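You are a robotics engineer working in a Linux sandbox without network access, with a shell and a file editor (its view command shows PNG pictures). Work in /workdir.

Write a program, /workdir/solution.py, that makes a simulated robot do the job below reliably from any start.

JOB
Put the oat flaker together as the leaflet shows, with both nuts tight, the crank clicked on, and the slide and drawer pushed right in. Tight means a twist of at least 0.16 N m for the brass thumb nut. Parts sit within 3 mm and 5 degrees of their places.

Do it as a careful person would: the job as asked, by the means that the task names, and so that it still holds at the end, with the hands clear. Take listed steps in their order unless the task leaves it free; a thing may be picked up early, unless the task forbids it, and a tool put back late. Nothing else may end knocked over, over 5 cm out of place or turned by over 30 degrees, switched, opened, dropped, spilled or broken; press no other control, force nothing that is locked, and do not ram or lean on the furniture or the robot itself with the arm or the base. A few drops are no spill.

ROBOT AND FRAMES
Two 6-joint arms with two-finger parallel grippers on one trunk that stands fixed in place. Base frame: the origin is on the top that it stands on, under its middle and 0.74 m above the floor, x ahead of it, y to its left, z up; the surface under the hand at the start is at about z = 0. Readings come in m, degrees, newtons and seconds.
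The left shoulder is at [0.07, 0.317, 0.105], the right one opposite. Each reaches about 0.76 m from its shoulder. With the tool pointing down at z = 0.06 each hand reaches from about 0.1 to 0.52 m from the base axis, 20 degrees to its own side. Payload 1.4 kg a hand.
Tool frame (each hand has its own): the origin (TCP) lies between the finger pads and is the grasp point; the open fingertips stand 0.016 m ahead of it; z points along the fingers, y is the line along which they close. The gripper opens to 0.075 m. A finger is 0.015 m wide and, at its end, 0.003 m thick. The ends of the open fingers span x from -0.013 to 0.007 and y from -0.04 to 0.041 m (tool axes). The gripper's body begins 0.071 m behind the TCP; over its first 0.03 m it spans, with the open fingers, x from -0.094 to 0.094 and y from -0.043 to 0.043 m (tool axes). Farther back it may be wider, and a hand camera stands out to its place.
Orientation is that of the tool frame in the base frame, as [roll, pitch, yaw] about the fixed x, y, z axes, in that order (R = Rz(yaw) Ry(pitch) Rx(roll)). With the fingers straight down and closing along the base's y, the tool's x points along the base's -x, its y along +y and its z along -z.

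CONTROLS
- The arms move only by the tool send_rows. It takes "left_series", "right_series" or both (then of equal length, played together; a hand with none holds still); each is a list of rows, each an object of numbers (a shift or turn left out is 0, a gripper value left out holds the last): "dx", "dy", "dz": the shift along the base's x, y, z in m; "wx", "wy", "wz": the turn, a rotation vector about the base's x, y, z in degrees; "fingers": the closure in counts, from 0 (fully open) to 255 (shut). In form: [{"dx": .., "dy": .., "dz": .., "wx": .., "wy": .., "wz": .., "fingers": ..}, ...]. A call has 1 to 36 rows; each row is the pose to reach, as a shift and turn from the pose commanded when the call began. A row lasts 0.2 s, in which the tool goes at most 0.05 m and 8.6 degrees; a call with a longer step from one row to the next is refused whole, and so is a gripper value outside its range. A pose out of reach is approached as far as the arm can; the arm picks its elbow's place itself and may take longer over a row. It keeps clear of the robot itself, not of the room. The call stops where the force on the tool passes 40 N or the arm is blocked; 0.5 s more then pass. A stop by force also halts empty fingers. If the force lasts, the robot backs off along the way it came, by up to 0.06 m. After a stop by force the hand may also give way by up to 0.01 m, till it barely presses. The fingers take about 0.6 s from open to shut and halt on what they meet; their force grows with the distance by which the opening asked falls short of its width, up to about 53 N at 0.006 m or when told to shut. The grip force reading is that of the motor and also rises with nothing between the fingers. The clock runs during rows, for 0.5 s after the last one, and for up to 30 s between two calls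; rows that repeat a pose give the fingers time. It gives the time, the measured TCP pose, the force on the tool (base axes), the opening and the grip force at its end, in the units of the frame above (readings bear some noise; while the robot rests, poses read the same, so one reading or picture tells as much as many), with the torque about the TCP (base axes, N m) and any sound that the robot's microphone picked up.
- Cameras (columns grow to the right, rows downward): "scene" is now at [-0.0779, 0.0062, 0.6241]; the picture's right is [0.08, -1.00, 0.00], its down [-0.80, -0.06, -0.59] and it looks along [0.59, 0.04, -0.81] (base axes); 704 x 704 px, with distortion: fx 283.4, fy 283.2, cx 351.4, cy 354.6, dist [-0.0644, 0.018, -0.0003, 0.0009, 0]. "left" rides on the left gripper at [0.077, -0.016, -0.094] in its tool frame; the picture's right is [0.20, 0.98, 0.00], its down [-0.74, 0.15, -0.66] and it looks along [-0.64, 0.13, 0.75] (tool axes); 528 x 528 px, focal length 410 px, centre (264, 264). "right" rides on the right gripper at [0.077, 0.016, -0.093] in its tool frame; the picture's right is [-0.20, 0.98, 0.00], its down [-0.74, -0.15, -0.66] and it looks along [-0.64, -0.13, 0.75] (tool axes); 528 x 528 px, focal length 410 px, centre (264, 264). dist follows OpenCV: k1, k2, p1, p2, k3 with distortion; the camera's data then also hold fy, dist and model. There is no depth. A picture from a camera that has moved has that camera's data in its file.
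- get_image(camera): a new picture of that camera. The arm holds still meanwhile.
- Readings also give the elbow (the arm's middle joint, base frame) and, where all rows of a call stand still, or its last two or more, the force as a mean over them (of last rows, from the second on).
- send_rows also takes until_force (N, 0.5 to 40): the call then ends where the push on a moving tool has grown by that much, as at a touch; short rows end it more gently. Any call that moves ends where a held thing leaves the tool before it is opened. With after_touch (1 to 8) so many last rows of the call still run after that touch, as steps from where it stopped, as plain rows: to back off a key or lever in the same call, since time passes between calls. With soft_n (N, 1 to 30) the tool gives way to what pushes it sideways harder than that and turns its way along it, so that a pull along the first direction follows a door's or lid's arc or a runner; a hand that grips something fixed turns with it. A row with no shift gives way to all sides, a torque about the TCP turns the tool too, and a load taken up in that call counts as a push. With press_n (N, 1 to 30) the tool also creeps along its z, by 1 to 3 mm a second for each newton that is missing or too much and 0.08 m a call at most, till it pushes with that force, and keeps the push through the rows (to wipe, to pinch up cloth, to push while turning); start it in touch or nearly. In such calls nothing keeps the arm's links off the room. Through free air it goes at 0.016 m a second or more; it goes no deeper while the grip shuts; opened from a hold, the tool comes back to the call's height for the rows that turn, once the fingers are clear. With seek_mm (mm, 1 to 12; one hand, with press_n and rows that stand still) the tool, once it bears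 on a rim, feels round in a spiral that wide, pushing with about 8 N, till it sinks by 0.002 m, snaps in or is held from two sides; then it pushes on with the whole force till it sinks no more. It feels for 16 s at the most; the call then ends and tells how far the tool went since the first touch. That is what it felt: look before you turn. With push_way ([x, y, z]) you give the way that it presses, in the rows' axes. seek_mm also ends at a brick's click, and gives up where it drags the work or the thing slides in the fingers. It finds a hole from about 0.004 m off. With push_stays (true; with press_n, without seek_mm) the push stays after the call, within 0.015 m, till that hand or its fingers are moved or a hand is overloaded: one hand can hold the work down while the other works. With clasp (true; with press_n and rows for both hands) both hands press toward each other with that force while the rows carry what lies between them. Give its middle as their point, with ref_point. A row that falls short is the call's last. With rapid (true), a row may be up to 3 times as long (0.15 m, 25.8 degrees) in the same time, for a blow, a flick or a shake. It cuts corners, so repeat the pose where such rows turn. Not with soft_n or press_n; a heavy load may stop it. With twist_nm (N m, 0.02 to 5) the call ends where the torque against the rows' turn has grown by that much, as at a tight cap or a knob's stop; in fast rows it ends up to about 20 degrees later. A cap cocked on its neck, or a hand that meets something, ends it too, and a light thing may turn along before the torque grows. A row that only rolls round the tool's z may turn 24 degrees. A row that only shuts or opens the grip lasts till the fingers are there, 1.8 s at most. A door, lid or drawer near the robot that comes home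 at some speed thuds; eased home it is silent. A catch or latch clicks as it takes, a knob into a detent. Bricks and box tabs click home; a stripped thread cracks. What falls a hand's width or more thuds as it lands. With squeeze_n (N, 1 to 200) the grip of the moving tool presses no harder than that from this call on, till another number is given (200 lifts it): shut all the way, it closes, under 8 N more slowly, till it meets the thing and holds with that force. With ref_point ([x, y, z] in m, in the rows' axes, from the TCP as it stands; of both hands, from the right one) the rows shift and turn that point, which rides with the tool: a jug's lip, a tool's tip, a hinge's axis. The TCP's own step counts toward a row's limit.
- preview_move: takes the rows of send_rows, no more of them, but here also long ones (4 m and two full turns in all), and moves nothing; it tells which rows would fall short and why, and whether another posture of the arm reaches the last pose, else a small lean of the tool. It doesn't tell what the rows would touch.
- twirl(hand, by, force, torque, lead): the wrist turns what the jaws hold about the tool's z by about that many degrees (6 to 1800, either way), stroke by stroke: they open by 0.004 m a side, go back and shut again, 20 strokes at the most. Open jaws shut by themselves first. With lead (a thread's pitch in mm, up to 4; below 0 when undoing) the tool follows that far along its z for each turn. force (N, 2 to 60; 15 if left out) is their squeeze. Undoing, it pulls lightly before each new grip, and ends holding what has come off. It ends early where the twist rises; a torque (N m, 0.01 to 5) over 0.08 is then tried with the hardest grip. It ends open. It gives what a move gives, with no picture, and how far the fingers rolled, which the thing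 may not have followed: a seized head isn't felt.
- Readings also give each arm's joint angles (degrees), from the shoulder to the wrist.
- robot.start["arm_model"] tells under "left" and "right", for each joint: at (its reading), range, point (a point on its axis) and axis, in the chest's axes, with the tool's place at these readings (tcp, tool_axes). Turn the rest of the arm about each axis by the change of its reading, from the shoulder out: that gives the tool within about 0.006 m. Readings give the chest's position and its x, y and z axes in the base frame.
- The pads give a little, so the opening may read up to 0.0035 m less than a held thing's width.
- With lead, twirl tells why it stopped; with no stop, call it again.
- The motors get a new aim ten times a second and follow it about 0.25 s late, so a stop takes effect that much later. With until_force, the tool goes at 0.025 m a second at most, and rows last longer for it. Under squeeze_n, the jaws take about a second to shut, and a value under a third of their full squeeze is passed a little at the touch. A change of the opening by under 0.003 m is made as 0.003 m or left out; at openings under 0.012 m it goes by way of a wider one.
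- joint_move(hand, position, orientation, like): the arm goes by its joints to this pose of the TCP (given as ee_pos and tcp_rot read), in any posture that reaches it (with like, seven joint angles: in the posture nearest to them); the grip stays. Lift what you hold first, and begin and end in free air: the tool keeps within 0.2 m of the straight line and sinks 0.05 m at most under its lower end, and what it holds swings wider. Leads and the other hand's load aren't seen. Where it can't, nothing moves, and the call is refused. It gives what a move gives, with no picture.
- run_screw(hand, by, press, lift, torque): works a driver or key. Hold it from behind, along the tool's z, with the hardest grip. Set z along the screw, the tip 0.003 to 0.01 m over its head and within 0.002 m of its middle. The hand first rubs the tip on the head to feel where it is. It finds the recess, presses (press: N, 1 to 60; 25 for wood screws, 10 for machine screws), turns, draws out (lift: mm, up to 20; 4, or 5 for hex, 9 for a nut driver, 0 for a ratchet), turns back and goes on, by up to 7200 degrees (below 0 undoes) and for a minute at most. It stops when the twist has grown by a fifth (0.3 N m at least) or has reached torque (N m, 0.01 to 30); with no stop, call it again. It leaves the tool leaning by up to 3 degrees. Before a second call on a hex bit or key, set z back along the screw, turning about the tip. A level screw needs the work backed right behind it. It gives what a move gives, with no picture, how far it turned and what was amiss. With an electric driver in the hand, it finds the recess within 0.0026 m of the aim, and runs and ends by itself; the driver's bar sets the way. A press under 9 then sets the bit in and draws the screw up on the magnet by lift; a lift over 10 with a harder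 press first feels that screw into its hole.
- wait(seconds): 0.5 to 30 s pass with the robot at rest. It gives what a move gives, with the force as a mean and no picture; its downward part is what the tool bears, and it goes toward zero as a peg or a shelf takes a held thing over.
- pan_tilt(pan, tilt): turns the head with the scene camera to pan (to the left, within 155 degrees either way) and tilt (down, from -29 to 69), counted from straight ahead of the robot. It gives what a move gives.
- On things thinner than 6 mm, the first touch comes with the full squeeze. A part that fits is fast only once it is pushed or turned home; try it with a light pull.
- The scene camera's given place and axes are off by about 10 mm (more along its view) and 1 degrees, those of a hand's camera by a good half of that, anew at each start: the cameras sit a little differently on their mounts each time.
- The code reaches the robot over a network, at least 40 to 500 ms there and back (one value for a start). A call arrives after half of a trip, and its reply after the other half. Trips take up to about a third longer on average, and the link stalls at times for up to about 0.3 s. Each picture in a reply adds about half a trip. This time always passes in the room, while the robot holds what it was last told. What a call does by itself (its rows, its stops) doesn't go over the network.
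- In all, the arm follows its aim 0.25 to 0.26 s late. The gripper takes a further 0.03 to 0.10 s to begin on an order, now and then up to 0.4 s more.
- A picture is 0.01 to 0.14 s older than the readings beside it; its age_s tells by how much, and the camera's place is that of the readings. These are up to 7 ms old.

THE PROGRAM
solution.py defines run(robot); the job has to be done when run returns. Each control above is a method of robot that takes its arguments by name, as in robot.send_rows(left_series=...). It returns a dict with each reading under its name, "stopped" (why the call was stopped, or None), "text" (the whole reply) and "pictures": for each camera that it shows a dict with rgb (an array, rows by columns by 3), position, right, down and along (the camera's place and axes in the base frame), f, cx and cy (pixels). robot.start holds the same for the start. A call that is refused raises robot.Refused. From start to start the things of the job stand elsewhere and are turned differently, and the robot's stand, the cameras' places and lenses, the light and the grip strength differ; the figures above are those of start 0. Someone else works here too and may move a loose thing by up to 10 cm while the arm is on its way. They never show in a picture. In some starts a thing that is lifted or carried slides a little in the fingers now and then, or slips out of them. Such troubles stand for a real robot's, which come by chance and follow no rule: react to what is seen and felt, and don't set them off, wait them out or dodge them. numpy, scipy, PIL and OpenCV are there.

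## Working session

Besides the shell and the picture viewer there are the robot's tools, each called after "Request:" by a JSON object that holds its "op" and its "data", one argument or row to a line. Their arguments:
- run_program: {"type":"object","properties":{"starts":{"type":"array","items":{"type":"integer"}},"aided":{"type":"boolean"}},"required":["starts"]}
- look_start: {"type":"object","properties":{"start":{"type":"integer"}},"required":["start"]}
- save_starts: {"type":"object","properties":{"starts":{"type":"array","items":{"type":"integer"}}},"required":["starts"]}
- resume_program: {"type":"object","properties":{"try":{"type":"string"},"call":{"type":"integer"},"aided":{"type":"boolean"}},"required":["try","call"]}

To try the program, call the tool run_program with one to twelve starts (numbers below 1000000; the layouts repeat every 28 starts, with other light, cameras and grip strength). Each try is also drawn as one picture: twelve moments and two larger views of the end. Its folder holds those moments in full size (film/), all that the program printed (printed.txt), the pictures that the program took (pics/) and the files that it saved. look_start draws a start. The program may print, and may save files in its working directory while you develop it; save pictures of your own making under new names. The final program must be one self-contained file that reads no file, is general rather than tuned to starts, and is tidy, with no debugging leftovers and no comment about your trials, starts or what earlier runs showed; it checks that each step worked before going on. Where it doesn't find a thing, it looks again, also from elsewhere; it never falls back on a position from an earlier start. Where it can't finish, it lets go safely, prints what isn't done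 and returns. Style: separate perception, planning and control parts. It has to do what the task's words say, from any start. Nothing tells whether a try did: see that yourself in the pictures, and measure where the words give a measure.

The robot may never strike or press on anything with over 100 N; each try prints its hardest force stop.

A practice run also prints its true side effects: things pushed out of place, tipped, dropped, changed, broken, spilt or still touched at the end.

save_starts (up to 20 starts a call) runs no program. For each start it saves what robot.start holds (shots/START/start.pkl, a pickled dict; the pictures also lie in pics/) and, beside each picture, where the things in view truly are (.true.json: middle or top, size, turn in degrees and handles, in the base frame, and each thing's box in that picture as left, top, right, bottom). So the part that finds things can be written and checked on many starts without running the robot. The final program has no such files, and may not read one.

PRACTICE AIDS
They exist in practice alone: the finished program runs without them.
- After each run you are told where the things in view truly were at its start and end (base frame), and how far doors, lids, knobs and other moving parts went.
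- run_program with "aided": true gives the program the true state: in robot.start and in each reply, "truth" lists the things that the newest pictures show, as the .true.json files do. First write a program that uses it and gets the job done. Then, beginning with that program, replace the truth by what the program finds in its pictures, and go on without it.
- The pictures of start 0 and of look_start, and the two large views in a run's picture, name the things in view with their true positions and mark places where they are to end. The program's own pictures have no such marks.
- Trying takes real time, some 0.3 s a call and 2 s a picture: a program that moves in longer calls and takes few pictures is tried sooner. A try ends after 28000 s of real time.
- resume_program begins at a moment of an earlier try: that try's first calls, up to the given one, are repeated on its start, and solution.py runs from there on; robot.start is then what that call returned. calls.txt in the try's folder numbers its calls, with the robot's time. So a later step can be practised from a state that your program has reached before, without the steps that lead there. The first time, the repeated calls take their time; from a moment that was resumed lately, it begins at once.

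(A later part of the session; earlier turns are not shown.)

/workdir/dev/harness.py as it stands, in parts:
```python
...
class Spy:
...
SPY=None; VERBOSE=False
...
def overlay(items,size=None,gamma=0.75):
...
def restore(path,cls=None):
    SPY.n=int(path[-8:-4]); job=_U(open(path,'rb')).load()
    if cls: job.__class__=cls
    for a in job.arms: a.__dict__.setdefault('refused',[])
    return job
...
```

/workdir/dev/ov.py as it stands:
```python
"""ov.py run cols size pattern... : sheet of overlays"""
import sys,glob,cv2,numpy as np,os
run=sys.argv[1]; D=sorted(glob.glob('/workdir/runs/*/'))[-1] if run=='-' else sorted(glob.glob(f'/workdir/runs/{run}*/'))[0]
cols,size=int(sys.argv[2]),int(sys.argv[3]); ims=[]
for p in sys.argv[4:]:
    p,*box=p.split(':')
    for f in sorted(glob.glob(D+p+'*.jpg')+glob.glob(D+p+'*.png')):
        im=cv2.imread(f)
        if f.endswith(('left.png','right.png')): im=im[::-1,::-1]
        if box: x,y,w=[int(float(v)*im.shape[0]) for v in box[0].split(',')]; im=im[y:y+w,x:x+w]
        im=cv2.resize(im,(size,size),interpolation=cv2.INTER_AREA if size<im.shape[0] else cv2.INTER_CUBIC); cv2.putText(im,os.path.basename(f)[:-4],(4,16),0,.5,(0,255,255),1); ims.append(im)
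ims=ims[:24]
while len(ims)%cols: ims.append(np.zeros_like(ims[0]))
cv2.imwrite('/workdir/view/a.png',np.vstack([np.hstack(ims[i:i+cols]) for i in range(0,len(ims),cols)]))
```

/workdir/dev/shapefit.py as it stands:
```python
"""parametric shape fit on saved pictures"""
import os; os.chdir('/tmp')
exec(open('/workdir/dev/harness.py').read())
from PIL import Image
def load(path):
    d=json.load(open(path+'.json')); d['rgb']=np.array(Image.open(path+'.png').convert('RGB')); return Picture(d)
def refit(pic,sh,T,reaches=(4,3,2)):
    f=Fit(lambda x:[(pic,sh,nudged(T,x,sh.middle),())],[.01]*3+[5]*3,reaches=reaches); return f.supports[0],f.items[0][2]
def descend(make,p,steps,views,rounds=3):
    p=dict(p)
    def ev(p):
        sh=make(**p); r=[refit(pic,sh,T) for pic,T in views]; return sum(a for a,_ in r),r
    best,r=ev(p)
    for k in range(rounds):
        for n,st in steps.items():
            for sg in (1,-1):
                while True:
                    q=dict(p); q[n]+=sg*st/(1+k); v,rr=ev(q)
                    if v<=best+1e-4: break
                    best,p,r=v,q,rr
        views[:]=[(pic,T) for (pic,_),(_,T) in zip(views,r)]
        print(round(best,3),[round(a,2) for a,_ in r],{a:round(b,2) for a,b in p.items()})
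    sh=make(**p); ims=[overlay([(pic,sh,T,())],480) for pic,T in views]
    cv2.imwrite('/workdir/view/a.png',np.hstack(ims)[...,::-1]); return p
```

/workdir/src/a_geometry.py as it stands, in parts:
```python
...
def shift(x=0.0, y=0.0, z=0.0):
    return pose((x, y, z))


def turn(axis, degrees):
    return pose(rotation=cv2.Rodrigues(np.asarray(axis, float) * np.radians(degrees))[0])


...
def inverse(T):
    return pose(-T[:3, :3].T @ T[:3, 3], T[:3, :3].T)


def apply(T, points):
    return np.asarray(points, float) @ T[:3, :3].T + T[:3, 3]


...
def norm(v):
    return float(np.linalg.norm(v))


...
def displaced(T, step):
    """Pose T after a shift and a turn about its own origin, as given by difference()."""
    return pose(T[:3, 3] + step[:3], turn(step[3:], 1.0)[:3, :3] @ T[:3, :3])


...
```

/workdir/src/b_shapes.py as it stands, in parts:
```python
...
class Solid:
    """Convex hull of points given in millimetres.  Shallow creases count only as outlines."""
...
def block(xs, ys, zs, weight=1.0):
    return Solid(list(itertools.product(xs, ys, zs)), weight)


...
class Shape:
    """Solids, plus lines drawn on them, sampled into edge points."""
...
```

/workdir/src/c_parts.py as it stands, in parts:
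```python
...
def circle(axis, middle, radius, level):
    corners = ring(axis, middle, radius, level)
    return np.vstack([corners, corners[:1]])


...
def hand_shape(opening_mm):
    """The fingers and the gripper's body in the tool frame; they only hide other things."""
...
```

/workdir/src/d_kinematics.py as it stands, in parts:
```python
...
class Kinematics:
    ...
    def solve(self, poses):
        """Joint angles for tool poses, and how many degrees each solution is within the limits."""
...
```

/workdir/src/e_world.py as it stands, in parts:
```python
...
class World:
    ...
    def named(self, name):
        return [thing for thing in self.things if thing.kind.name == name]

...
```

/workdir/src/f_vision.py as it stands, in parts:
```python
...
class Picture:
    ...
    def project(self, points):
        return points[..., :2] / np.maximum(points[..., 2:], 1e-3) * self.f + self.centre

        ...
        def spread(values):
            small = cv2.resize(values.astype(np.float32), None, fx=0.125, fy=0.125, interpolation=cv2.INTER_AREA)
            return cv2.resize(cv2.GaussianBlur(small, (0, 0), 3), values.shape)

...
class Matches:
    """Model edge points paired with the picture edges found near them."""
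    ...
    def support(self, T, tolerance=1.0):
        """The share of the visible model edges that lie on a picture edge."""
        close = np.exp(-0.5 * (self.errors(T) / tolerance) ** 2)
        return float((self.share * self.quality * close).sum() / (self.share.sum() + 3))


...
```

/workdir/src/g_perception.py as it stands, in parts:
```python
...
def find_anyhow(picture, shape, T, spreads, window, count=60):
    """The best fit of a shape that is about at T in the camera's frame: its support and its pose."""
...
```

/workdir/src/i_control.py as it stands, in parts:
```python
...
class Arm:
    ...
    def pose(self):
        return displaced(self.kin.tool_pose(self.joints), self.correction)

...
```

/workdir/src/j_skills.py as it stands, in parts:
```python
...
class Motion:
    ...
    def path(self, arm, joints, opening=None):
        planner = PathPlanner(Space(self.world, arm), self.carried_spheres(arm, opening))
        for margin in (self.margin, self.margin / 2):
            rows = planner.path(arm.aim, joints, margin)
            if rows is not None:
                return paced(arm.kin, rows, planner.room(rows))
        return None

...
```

View /workdir/view/a.png

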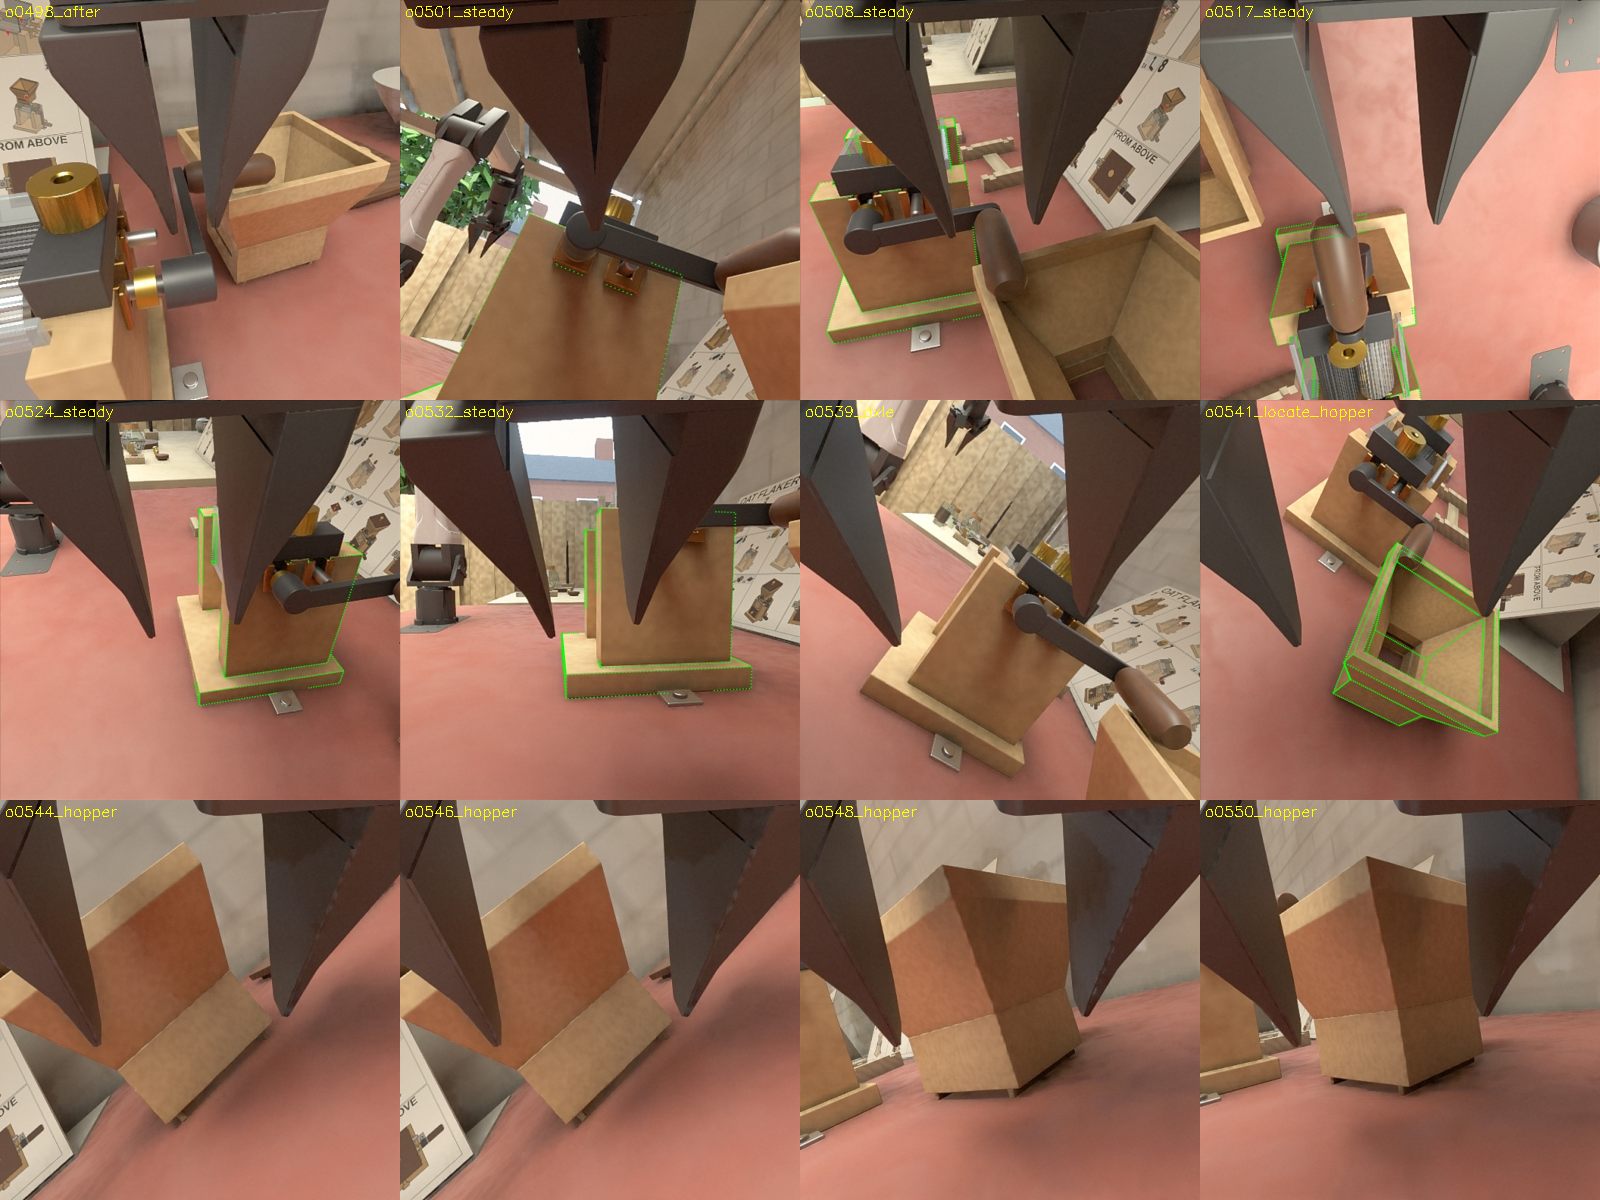

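```bash
cd /workdir; python dev/ov.py - 2 700 'o0544:0.25,0.42,0.48' 'o0548:0.26,0.42,0.48' 'o0550:0.26,0.42,0.48' 'o0508:0.5,0.5,0.5'
```

```text
(no output)
```

View /workdir/view/a.png

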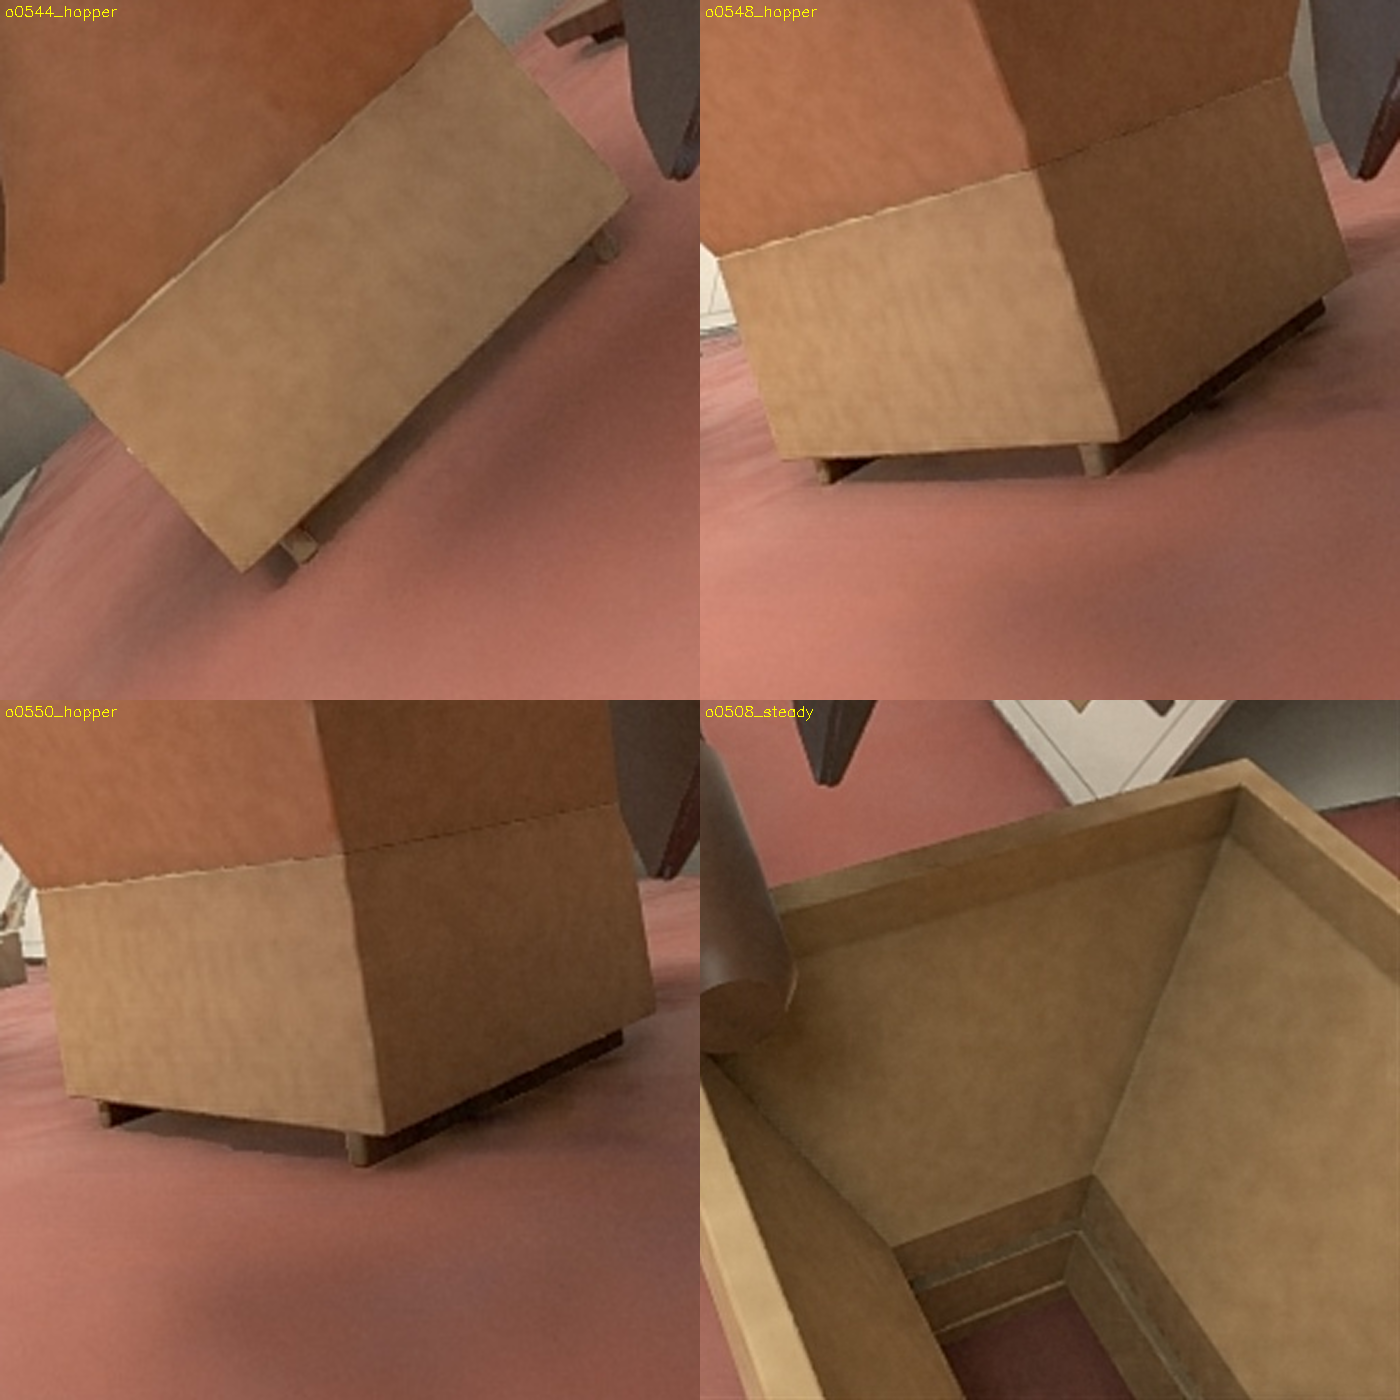

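```bash
cd /workdir; ls runs/030_start16/pics | tail -22 | grep png | tr '\n' ' '; cat > /tmp/f1.py <<'E'
exec(open('/workdir/dev/shapefit.py').read())
def make(bx=40,by=36.6,bz=38.7,t0=32,t1=35.5,ty=35,rim=93,wall=54.4,ix=17,iy=25,iz=38.7,irim=93):
    solids = [block((t0 * end, t1 * end), (-ty, ty), (-5, 0), 3) for end in BOTH]
    for side in BOTH:
        w = (wall * side, 60 * side)
        solids += [block(w, (-60, 60), (rim, 107)), block((-wall, wall), w, (rim, 107)),
                   block((ix*side,bx*side),(-by,by),(0,bz)), block((-ix,ix),(iy*side,by*side),(0,bz))]
        sections = ((bx, by, bz), (ix, iy, bz), (60, 60, rim), (wall, wall, rim))
        solids += [Solid([(x * side, y * end, z) for x, y, z in sections for end in BOTH]),
                   Solid([(x * end, y * side, z) for x, y, z in sections for end in BOTH])]
    return Shape(solids,spacing=0.002)
sh=make(); W=shift(0.461,-0.175,0.005)@turn(Z,-83); views=[]
P=sorted(glob.glob('/workdir/runs/030_start16/pics/*right.png'))
for p in [P[-1],P[-2],P[-3],P[-5],P[-10]]:
    pic=load(p[:-4]); s,T=find_anyhow(pic,sh,inverse(pic.pose)@W,np.array([.006]*3+[2]*3),80,40); print(s); views.append((pic,T))
descend(make,dict(bx=40,by=36.6,bz=38.7,t0=32,t1=35.5,ty=35,rim=93,wall=54.4,ix=17,iy=25),dict(bx=.5,by=.5,bz=1,t0=.5,t1=.5,ty=1,rim=1,wall=.4,ix=1.5,iy=1.5),views)
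E
time python /tmp/f1.py; python - <<'E'
import cv2,numpy as np
im=cv2.imread('/workdir/view/a.png'); n=480; t=[im[:,i*n:(i+1)*n] for i in range(5)]+[np.zeros((n,n,3),np.uint8)]
cv2.imwrite('/workdir/view/a.png',np.vstack([np.hstack(t[:3]),np.hstack(t[3:])]))
E
```

```text
560_right.png 567_right.png 577_right.png 584_right.png 592_right.png 600_right.png 602_right.png 605_right.png 607_right.png 609_right.png 611_right.png 0.4846948068909772
0.4852178967740586
0.519575727489919
0.5637918716716109
0.4304870414867319
2.709 [0.48, 0.48, 0.57, 0.67, 0.51] {'bx': 41.5, 'by': 36.6, 'bz': 38.7, 't0': 31.0, 't1': 35.0, 'ty': 35, 'rim': 94.0, 'wall': 54.4, 'ix': 17, 'iy': 22.0}
2.851 [0.53, 0.53, 0.65, 0.66, 0.48] {'bx': 42.0, 'by': 37.35, 'bz': 39.2, 't0': 31.25, 't1': 34.25, 'ty': 35, 'rim': 93.5, 'wall': 54.4, 'ix': 17.75, 'iy': 22.0}
2.951 [0.56, 0.59, 0.68, 0.65, 0.48] {'bx': 42.33, 'by': 38.52, 'bz': 39.2, 't0': 31.42, 't1': 34.25, 'ty': 35, 'rim': 93.5, 'wall': 54.4, 'ix': 17.75, 'iy': 22.0}
real	0m18.427s
user	0m18.272s
sys	0m0.124s
```

View /workdir/view/a.png

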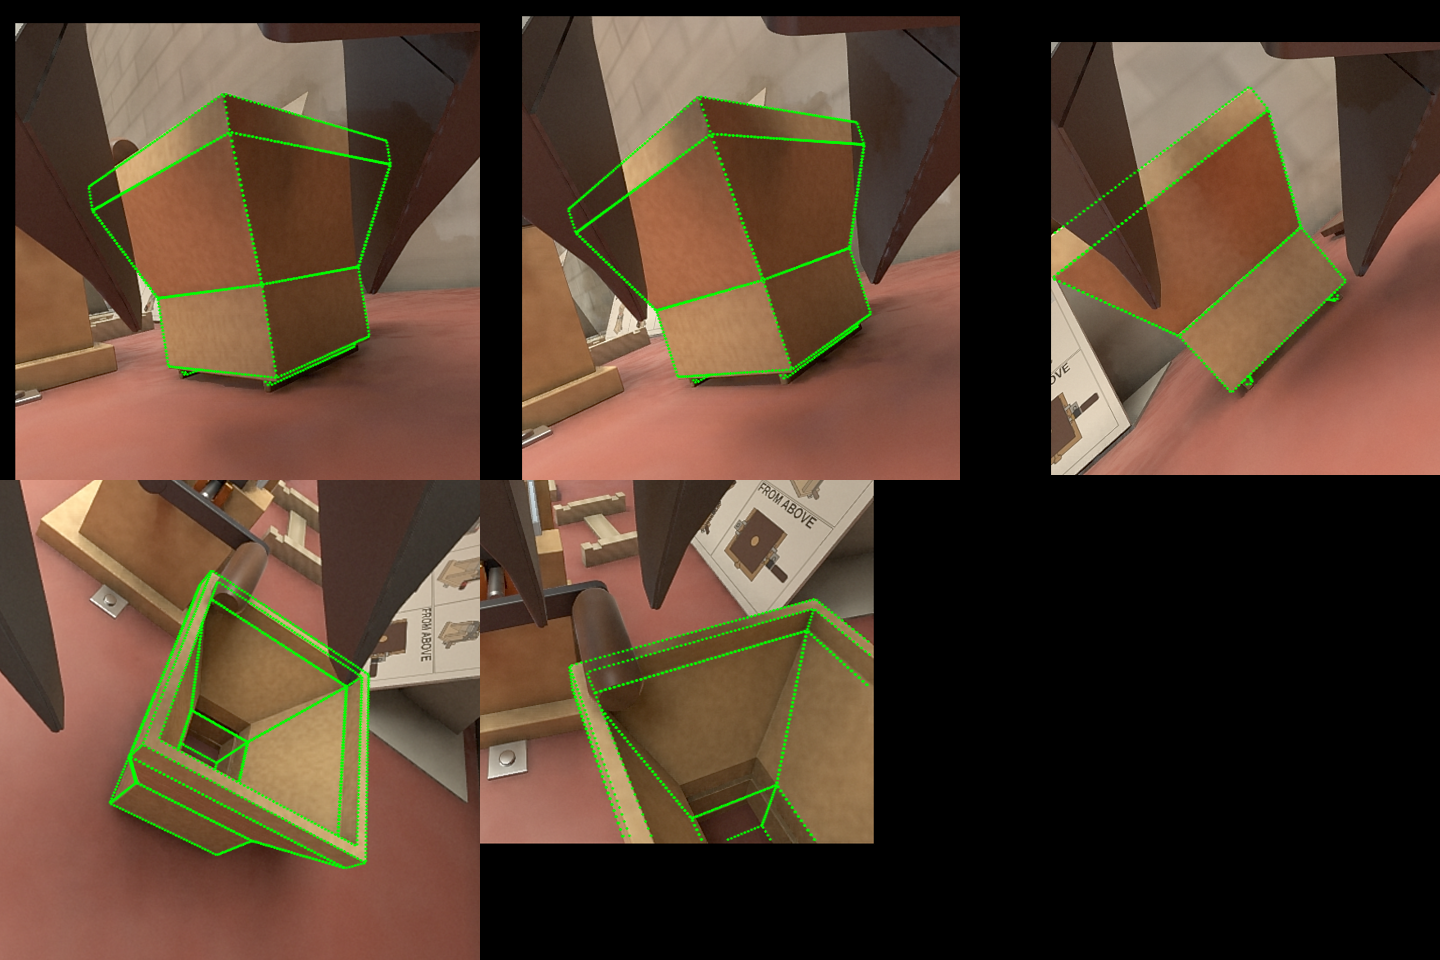

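```bash
cd /workdir; cat >> dev/shapefit.py <<'E'
def calibrated(job,path,opening=75):
    pic=load(path); arm=job.left if path.endswith('left') else job.right
    arm.read_pose=pic.pose@inverse(arm.nominal_camera); arm.heading=np.zeros(6); arm.correction=np.zeros(6)
    pic.pose=arm.pose@arm.camera; pic.blockers=[(hand_shape(opening),inverse(pic.pose)@arm.pose,0.001)]
    return pic
def job_at(path):
    global SPY; SPY=Spy.__new__(Spy); SPY.n=0; SPY.t=0; return restore(path)
def grid(pic,x,y,w,size=700,step=10):
    k=size/w; im=cv2.warpAffine(pic.rgb,np.array([[k,0,-x*k],[0,k,-y*k]]),(size,size),flags=cv2.INTER_CUBIC); im=(255*(np.clip(im,0,255)/255)**.6).astype(np.uint8)
    for u in range((x//step+1)*step,x+w,step):
        cv2.putText(im,str(u),(int((u-x)*k)-10,10),0,.35,(255,255,0)); 
        for v in range((y//step+1)*step,y+w,step): cv2.circle(im,(int((u-x)*k),int((v-y)*k)),1,(0,255,255),-1)
    for v in range((y//step+1)*step,y+w,step): cv2.putText(im,str(v),(0,int((v-y)*k)+4),0,.35,(255,255,0))
    return im
E
cat > /tmp/f1.py <<'E'
exec(open('/workdir/dev/shapefit.py').read())
job=job_at('/workdir/runs/030_start16/ck0537.pkl')
def make(bx=40,by=36.6,bz=43.7,h=6,t0=32,t1=35.5,ty=35,rim=98,wall=54.4,ix=17,iy=25,iz=50,irim=98):
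    solids = [block((t0 * end, t1 * end), (-ty, ty), (0, h), 3) for end in BOTH]
    for side in BOTH:
        w = (wall * side, 60 * side)
        solids += [block(w, (-60, 60), (rim, 112)), block((-wall, wall), w, (rim, 112)),
                   block((ix*side,bx*side),(-by,by),(h,bz)), block((-ix,ix),(iy*side,by*side),(h,bz))]
        sections = ((bx, by, bz), (ix, iy, bz), (ix,iy,iz), (60, 60, rim), (wall, wall, rim))
        solids += [Solid([(x * side, y * end, z) for x, y, z in sections for end in BOTH]),
                   Solid([(x * end, y * side, z) for x, y, z in sections for end in BOTH])]
    return Shape(solids,spacing=0.002)
P=sorted(glob.glob('/workdir/runs/030_start16/pics/*right.png'))
pics=[calibrated(job,p[:-4],o) for p,o in zip([P[-1],P[-2],P[-3],P[-5],P[-10]],[75,75,75,75,32])]
W=shift(0.461,-0.175,0)@turn(Z,-83); x0=None
def ev(p,reaches=(3,2,2)):
    sh=make(**p)
    f=Fit(lambda x:[(pic,sh,inverse(displaced(pic.pose,x[6+6*i:12+6*i]))@displaced(W,x[:6]),()) for i,pic in enumerate(pics)],np.r_[ON_TABLE,np.tile([.0003]*3+[.1]*3,len(pics))],x0,reaches)
    return sum(f.supports),f
p=dict(bx=40,by=36.6,bz=43.7,h=6,t0=32,t1=35.5,ty=35,rim=98,wall=54.4,ix=20,iy=22,iz=50)
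best,f=ev(p,(16,10,6,4,3,2)); x0=f.x; best,f=ev(p)
for k in range(4):
    for n,st in dict(bx=.7,by=.7,bz=1,h=.7,t0=.7,t1=.7,ty=1,rim=1,wall=.4,ix=1.5,iy=1.5,iz=1.5).items():
        tr=[]
        for m in (-3,-2,-1,1,2,3) if k<2 else (-1,1):
            q=dict(p); q[n]+=m*st/(1+k); v,ff=ev(q); tr.append((v,q,ff))
        v,q,ff=max(tr,key=lambda r:r[0])
        if v>best: best,p,f=v,q,ff
    x0=f.x; print(round(best,3),np.round(f.supports,2),{a:round(b,1) for a,b in p.items()})
print((f.x.reshape(-1,6)*U).round(1))
t=[overlay([it],500) for it in f.items]+[np.zeros((500,500,3),np.uint8)]
cv2.imwrite('/workdir/view/a.png',np.vstack([np.hstack(t[:3]),np.hstack(t[3:])])[...,::-1])
E
time python /tmp/f1.py
```

```text
Traceback (most recent call last):
  File "/tmp/f1.py", line 26, in <module>
    q=dict(p); q[n]+=m*st/(1+k); v,ff=ev(q); tr.append((v,q,ff))
                                      ~~^^^
  File "/tmp/f1.py", line 17, in ev
    sh=make(**p)
  File "/tmp/f1.py", line 4, in make
    solids = [block((t0 * end, t1 * end), (-ty, ty), (0, h), 3) for end in BOTH]
              ~~~~~^^^^^^^^^^^^^^^^^^^^^^^^^^^^^^^^^^^^^^^^^^^^
  File "/workdir/src/b_shapes.py", line 23, in block
    return Solid(list(itertools.product(xs, ys, zs)), weight)
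  File "/workdir/src/b_shapes.py", line 12, in __init__
    hull = ConvexHull(self.points)
  File "scipy/spatial/_qhull.pyx", line 2492, in scipy.spatial._qhull.ConvexHull.__init__
  File "scipy/spatial/_qhull.pyx", line 356, in scipy.spatial._qhull._Qhull.__init__
scipy.spatial._qhull.QhullError: QH6013 qhull input error: input is less than 3-dimensional since all points have the same x coordinate 0.0341

While executing:  | qhull i Qt
Options selected for Qhull 2020.2.r 2020/08/31:
  run-id 1590059774  incidence  Qtriangulate  _pre-merge  _zero-centrum
  _max-width 0.07  Error-roundoff 4.9e-17  _one-merge 3.4e-16
  _near-inside 1.7e-15  Visible-distance 9.7e-17  U-max-coplanar 9.7e-17
  Width-outside 1.9e-16  _wide-facet 5.8e-16  _maxoutside 3.9e-16


real	0m8.320s
user	0m8.234s
sys	0m0.080s
```

View /workdir/view/a.png

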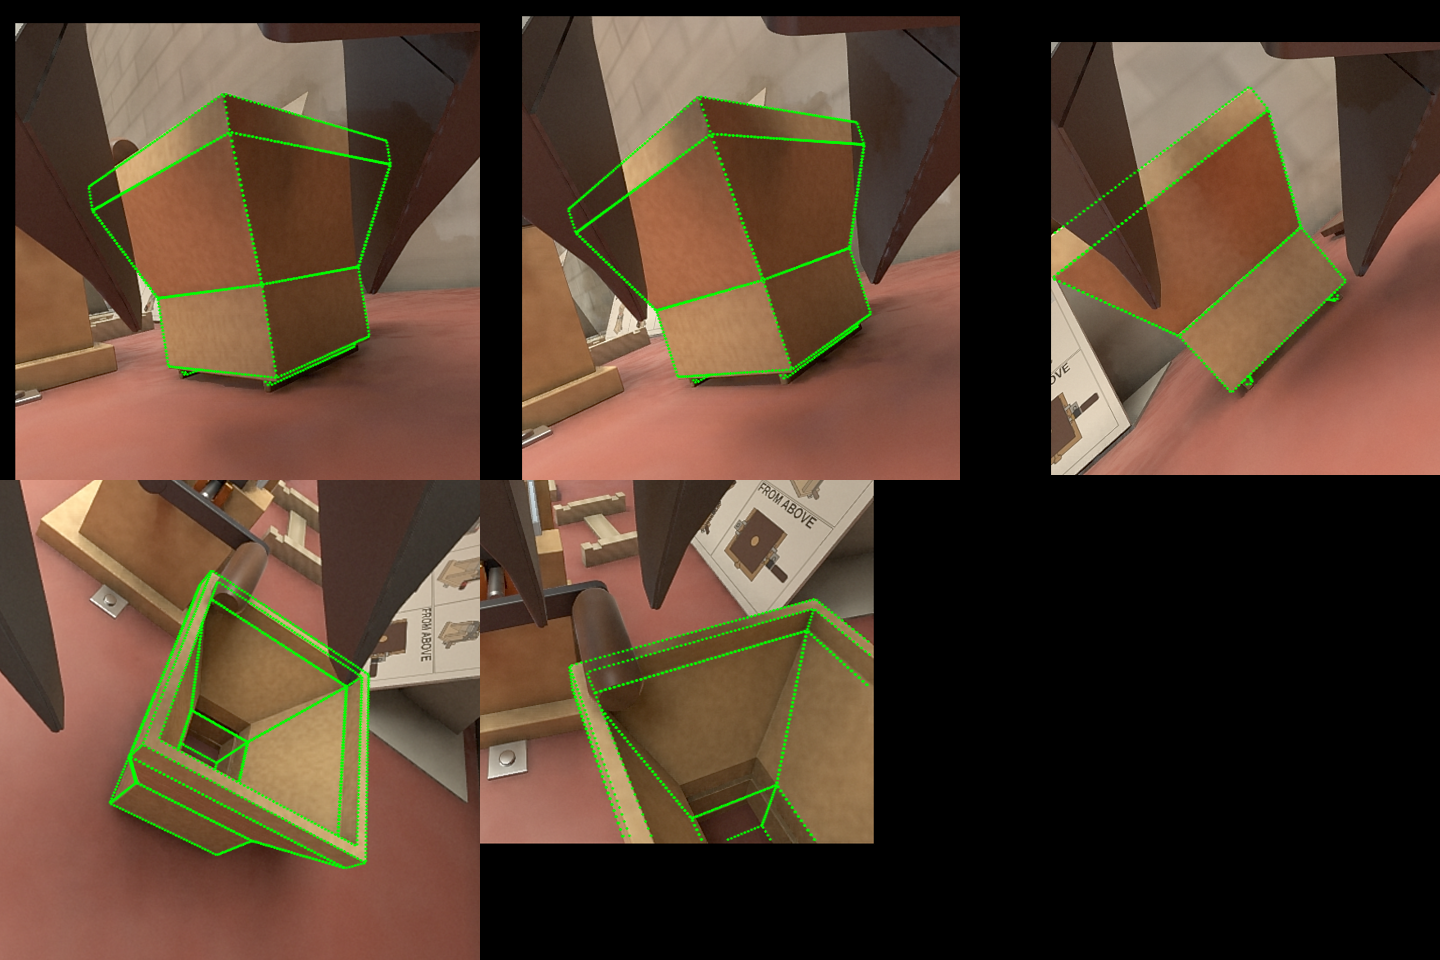

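```bash
cd /workdir; sed -i 's/q=dict(p); q\[n\]+=m\*st\/(1+k); v,ff/q=dict(p); q[n]+=m*st\/(1+k)\n            if q["t1"]-q["t0"]<1.5: continue\n            v,ff/' /tmp/f1.py; time python /tmp/f1.py
```

```text
2.533 [0.38 0.64 0.63 0.62 0.27] {'bx': 41.4, 'by': 38.7, 'bz': 43.7, 'h': 3.9, 't0': 31.3, 't1': 34.8, 'ty': 35, 'rim': 98, 'wall': 55.6, 'ix': 24.5, 'iy': 22, 'iz': 50}
2.843 [0.48 0.72 0.69 0.64 0.32] {'bx': 41.8, 'by': 38.7, 'bz': 44.2, 'h': 3.6, 't0': 32.0, 't1': 33.8, 'ty': 34.0, 'rim': 98.5, 'wall': 56.0, 'ix': 26.8, 'iy': 22, 'iz': 50.8}
2.861 [0.48 0.73 0.7  0.64 0.32] {'bx': 41.8, 'by': 38.5, 'bz': 44.2, 'h': 3.6, 't0': 32.2, 't1': 33.8, 'ty': 34.3, 'rim': 98.5, 'wall': 56.0, 'ix': 27.2, 'iy': 22, 'iz': 50.2}
2.867 [0.48 0.72 0.7  0.64 0.32] {'bx': 41.8, 'by': 38.3, 'bz': 44.2, 'h': 3.6, 't0': 32.2, 't1': 33.8, 'ty': 34.3, 'rim': 98.5, 'wall': 56.0, 'ix': 27.6, 'iy': 22, 'iz': 50.6}
[[-5.   3.   0.4  0.  -0.   0.4]
 [ 0.9  1.4 -1.1 -0.2  0.2  0. ]
 [ 0.1 -1.7 -0.8 -0.2  0.2 -0.3]
 [-0.2 -0.4 -0.9 -0.1  0.3 -0.2]
 [ 1.3  0.8 -0.5  0.  -0.2 -0.5]
 [-2.  -0.  -0.9 -0.2  0.8  0.3]]
real	0m42.000s
user	0m41.915s
sys	0m0.072s
```

```bash
cd /workdir; cat >> dev/shapefit.py <<'E'
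def lsq(make,p,spread,pics,Ws,pose_spread,cam=(.0006,.15),reaches=(14,10,7,5,4,3,2,2),which=None):
    """joint fit of shape parameters, poses (one per entry of Ws; which[i] = pose of picture i) and camera corrections"""
    names=list(spread); p0=dict(p); which=which or [0]*len(pics); n=len(names); m=len(Ws)
    S=np.r_[[spread[k] for k in names],np.tile(pose_spread,m),np.tile([cam[0]]*3+[cam[1]]*3,len(pics))]; x=np.zeros(len(S))
    def P(x): return {**p0,**{k:p0[k]+v for k,v in zip(names,x[:n]*S[:n])}}
    def Ts(x):
        y=(x*S)[n:].reshape(-1,6); return [inverse(displaced(pic.pose,y[m+i]))@displaced(Ws[w],y[w]) for i,(pic,w) in enumerate(zip(pics,which))]
    def V(sh): return np.vstack([s.points for s in sh.solids]+[np.array(l,float)*MM for l in sh.lines])
    for reach in reaches:
        sh=make(**P(x)); v=V(sh); dv=np.stack([(V(make(**P(x+0.05*np.eye(len(x))[k])))-v)/0.05 for k in range(n)],2)
        pairs=[]; o=0
        for s in sh.solids:
            for a,b,_,_ in s.edges: pairs.append([o+np.argmin(np.abs(s.points-q).sum(1)) for q in (a,b)])
            o+=len(s.points)
        for l in sh.lines: pairs+=[[o+i,o+i+1] for i in range(len(l)-1)]; o+=len(l)
        pairs=np.array(pairs); A,B=v[pairs[:,0]],v[pairs[:,1]]
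        M=[Matches(pic,sh,T,(),reach) for pic,T in zip(pics,Ts(x))]; J=[]
        for q in M:
            t=np.clip(((q.points[:,None]-A)*(B-A)).sum(2)/((B-A)**2).sum(1),0,1); e=np.argmin(np.linalg.norm(A+t[...,None]*(B-A)-q.points[:,None],axis=2),1); t=t[np.arange(len(e)),e][:,None,None]
            J.append(dv[pairs[e,0]]*(1-t)+dv[pairs[e,1]]*t)
        def res(y): return np.concatenate([((pic.project(apply(T,q.points+j@(y-x)[:n]))-q.targets)*q.normals).sum(1) for pic,T,q,j in zip(pics,Ts(y),M,J)])
        w=np.concatenate([q.share*q.quality for q in M])/.64; e=res(x); D=np.stack([(res(x+1e-3*d)-e)/1e-3 for d in np.eye(len(x))],1); st=np.zeros(len(x))
        for sc in (.6,.4,.25,.25):
            r=w/(1+((e+D@st)/(sc*reach))**2)**2; N=D.T@(D*r[:,None])+np.eye(len(x)); st=-np.linalg.solve(N,D.T@(r*e)+x)
        x=x+st
    sd=np.sqrt(np.diag(np.linalg.inv(N)))*S; sh=make(**P(x))
    print(' '.join('%s=%.2f(%.2f)'%(k,P(x)[k],sd[i]) for i,k in enumerate(names))); print(((x*S)[n:].reshape(-1,6)*U).round(1).tolist())
    print('support',[round(Matches(pic,sh,T,(),2).support(T),2) for pic,T in zip(pics,Ts(x))])
    t=[overlay([(pic,sh,T,())],500) for pic,T in zip(pics,Ts(x))][:6]; t+=[np.zeros((500,500,3),np.uint8)]*(-len(t)%3)
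    cv2.imwrite('/workdir/view/a.png',np.vstack([np.hstack(t[i:i+3]) for i in range(0,len(t),3)])[...,::-1]); return P(x)
def PShape(solids,lines=(),spacing=.002):
    sh=Shape(solids,lines,spacing); sh.lines=lines; return sh
E
cat > /tmp/f1.py <<'E'
exec(open('/workdir/dev/shapefit.py').read())
job=job_at('/workdir/runs/030_start16/ck0537.pkl'); print(job.world.frame.place[:2,3], job.world.named('hopper')[0].middle)
def make(bx,by,bz,h,t0,t1,ty,rim,wall,ix,iy,iz,R,top):
    solids = [block((t0 * end, t1 * end), (-ty, ty), (0, h), 2) for end in BOTH]
    for side in BOTH:
        w = (wall * side, R * side)
        solids += [block(w, (-R, R), (rim, top)), block((-wall, wall), w, (rim, top)),
                   block((ix*side,bx*side),(-by,by),(h,bz)), block((-ix,ix),(iy*side,by*side),(h,bz))]
        sections = ((bx, by, bz), (ix, iy, bz), (ix,iy,iz), (R, R, rim), (wall, wall, rim))
        solids += [Solid([(x * side, y * end, z) for x, y, z in sections for end in BOTH]),
                   Solid([(x * end, y * side, z) for x, y, z in sections for end in BOTH])]
    return PShape(solids)
P=sorted(glob.glob('/workdir/runs/030_start16/pics/*right.png'))
pics=[calibrated(job,p[:-4],o) for p,o in zip([P[-1],P[-2],P[-3],P[-5],P[-10]],[75,75,75,75,32])]
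W=shift(0.457,-0.173,0)@turn(Z,-83)
p=dict(bx=42,by=38.5,bz=44,h=4.5,t0=32,t1=35.5,ty=36,rim=98,wall=55,ix=26,iy=22,iz=47,R=60,top=112)
lsq(make,p,{**{k:1.5 for k in p},'R':.2,'top':.3,'ix':4,'iy':4},pics,[W,W],ON_TABLE,(.001,.25),which=[0,0,0,0,1])
E
time python /tmp/f1.py
```

```text
[0.34 0.  ] [ 0.45 -0.17  0.06]
bx=42.14(0.08) by=37.78(0.08) bz=45.89(0.09) h=5.96(0.06) t0=31.72(0.09) t1=35.15(0.11) ty=35.93(0.11) rim=98.77(0.17) wall=54.39(0.11) ix=31.88(0.13) iy=20.80(0.07) iz=45.94(0.20) R=60.30(0.11) top=111.91(0.18)
[[-4.3, 2.6, 0.0, -0.0, 0.0, 0.9], [-4.2, 3.5, -0.0, -0.0, -0.0, 1.2], [0.2, -0.9, -0.6, 0.0, 0.1, -0.2], [-0.3, 0.8, -0.5, -0.0, 0.0, 0.0], [0.4, -0.9, -0.7, 0.1, 0.0, 0.0], [-0.2, 1.0, -0.9, 0.1, -0.0, 0.0], [0.0, -0.0, 0.7, 0.1, 0.1, -0.0]]
support [0.83, 0.82, 0.88, 0.76, 0.64]
real	0m15.284s
user	0m15.096s
sys	0m0.100s
```

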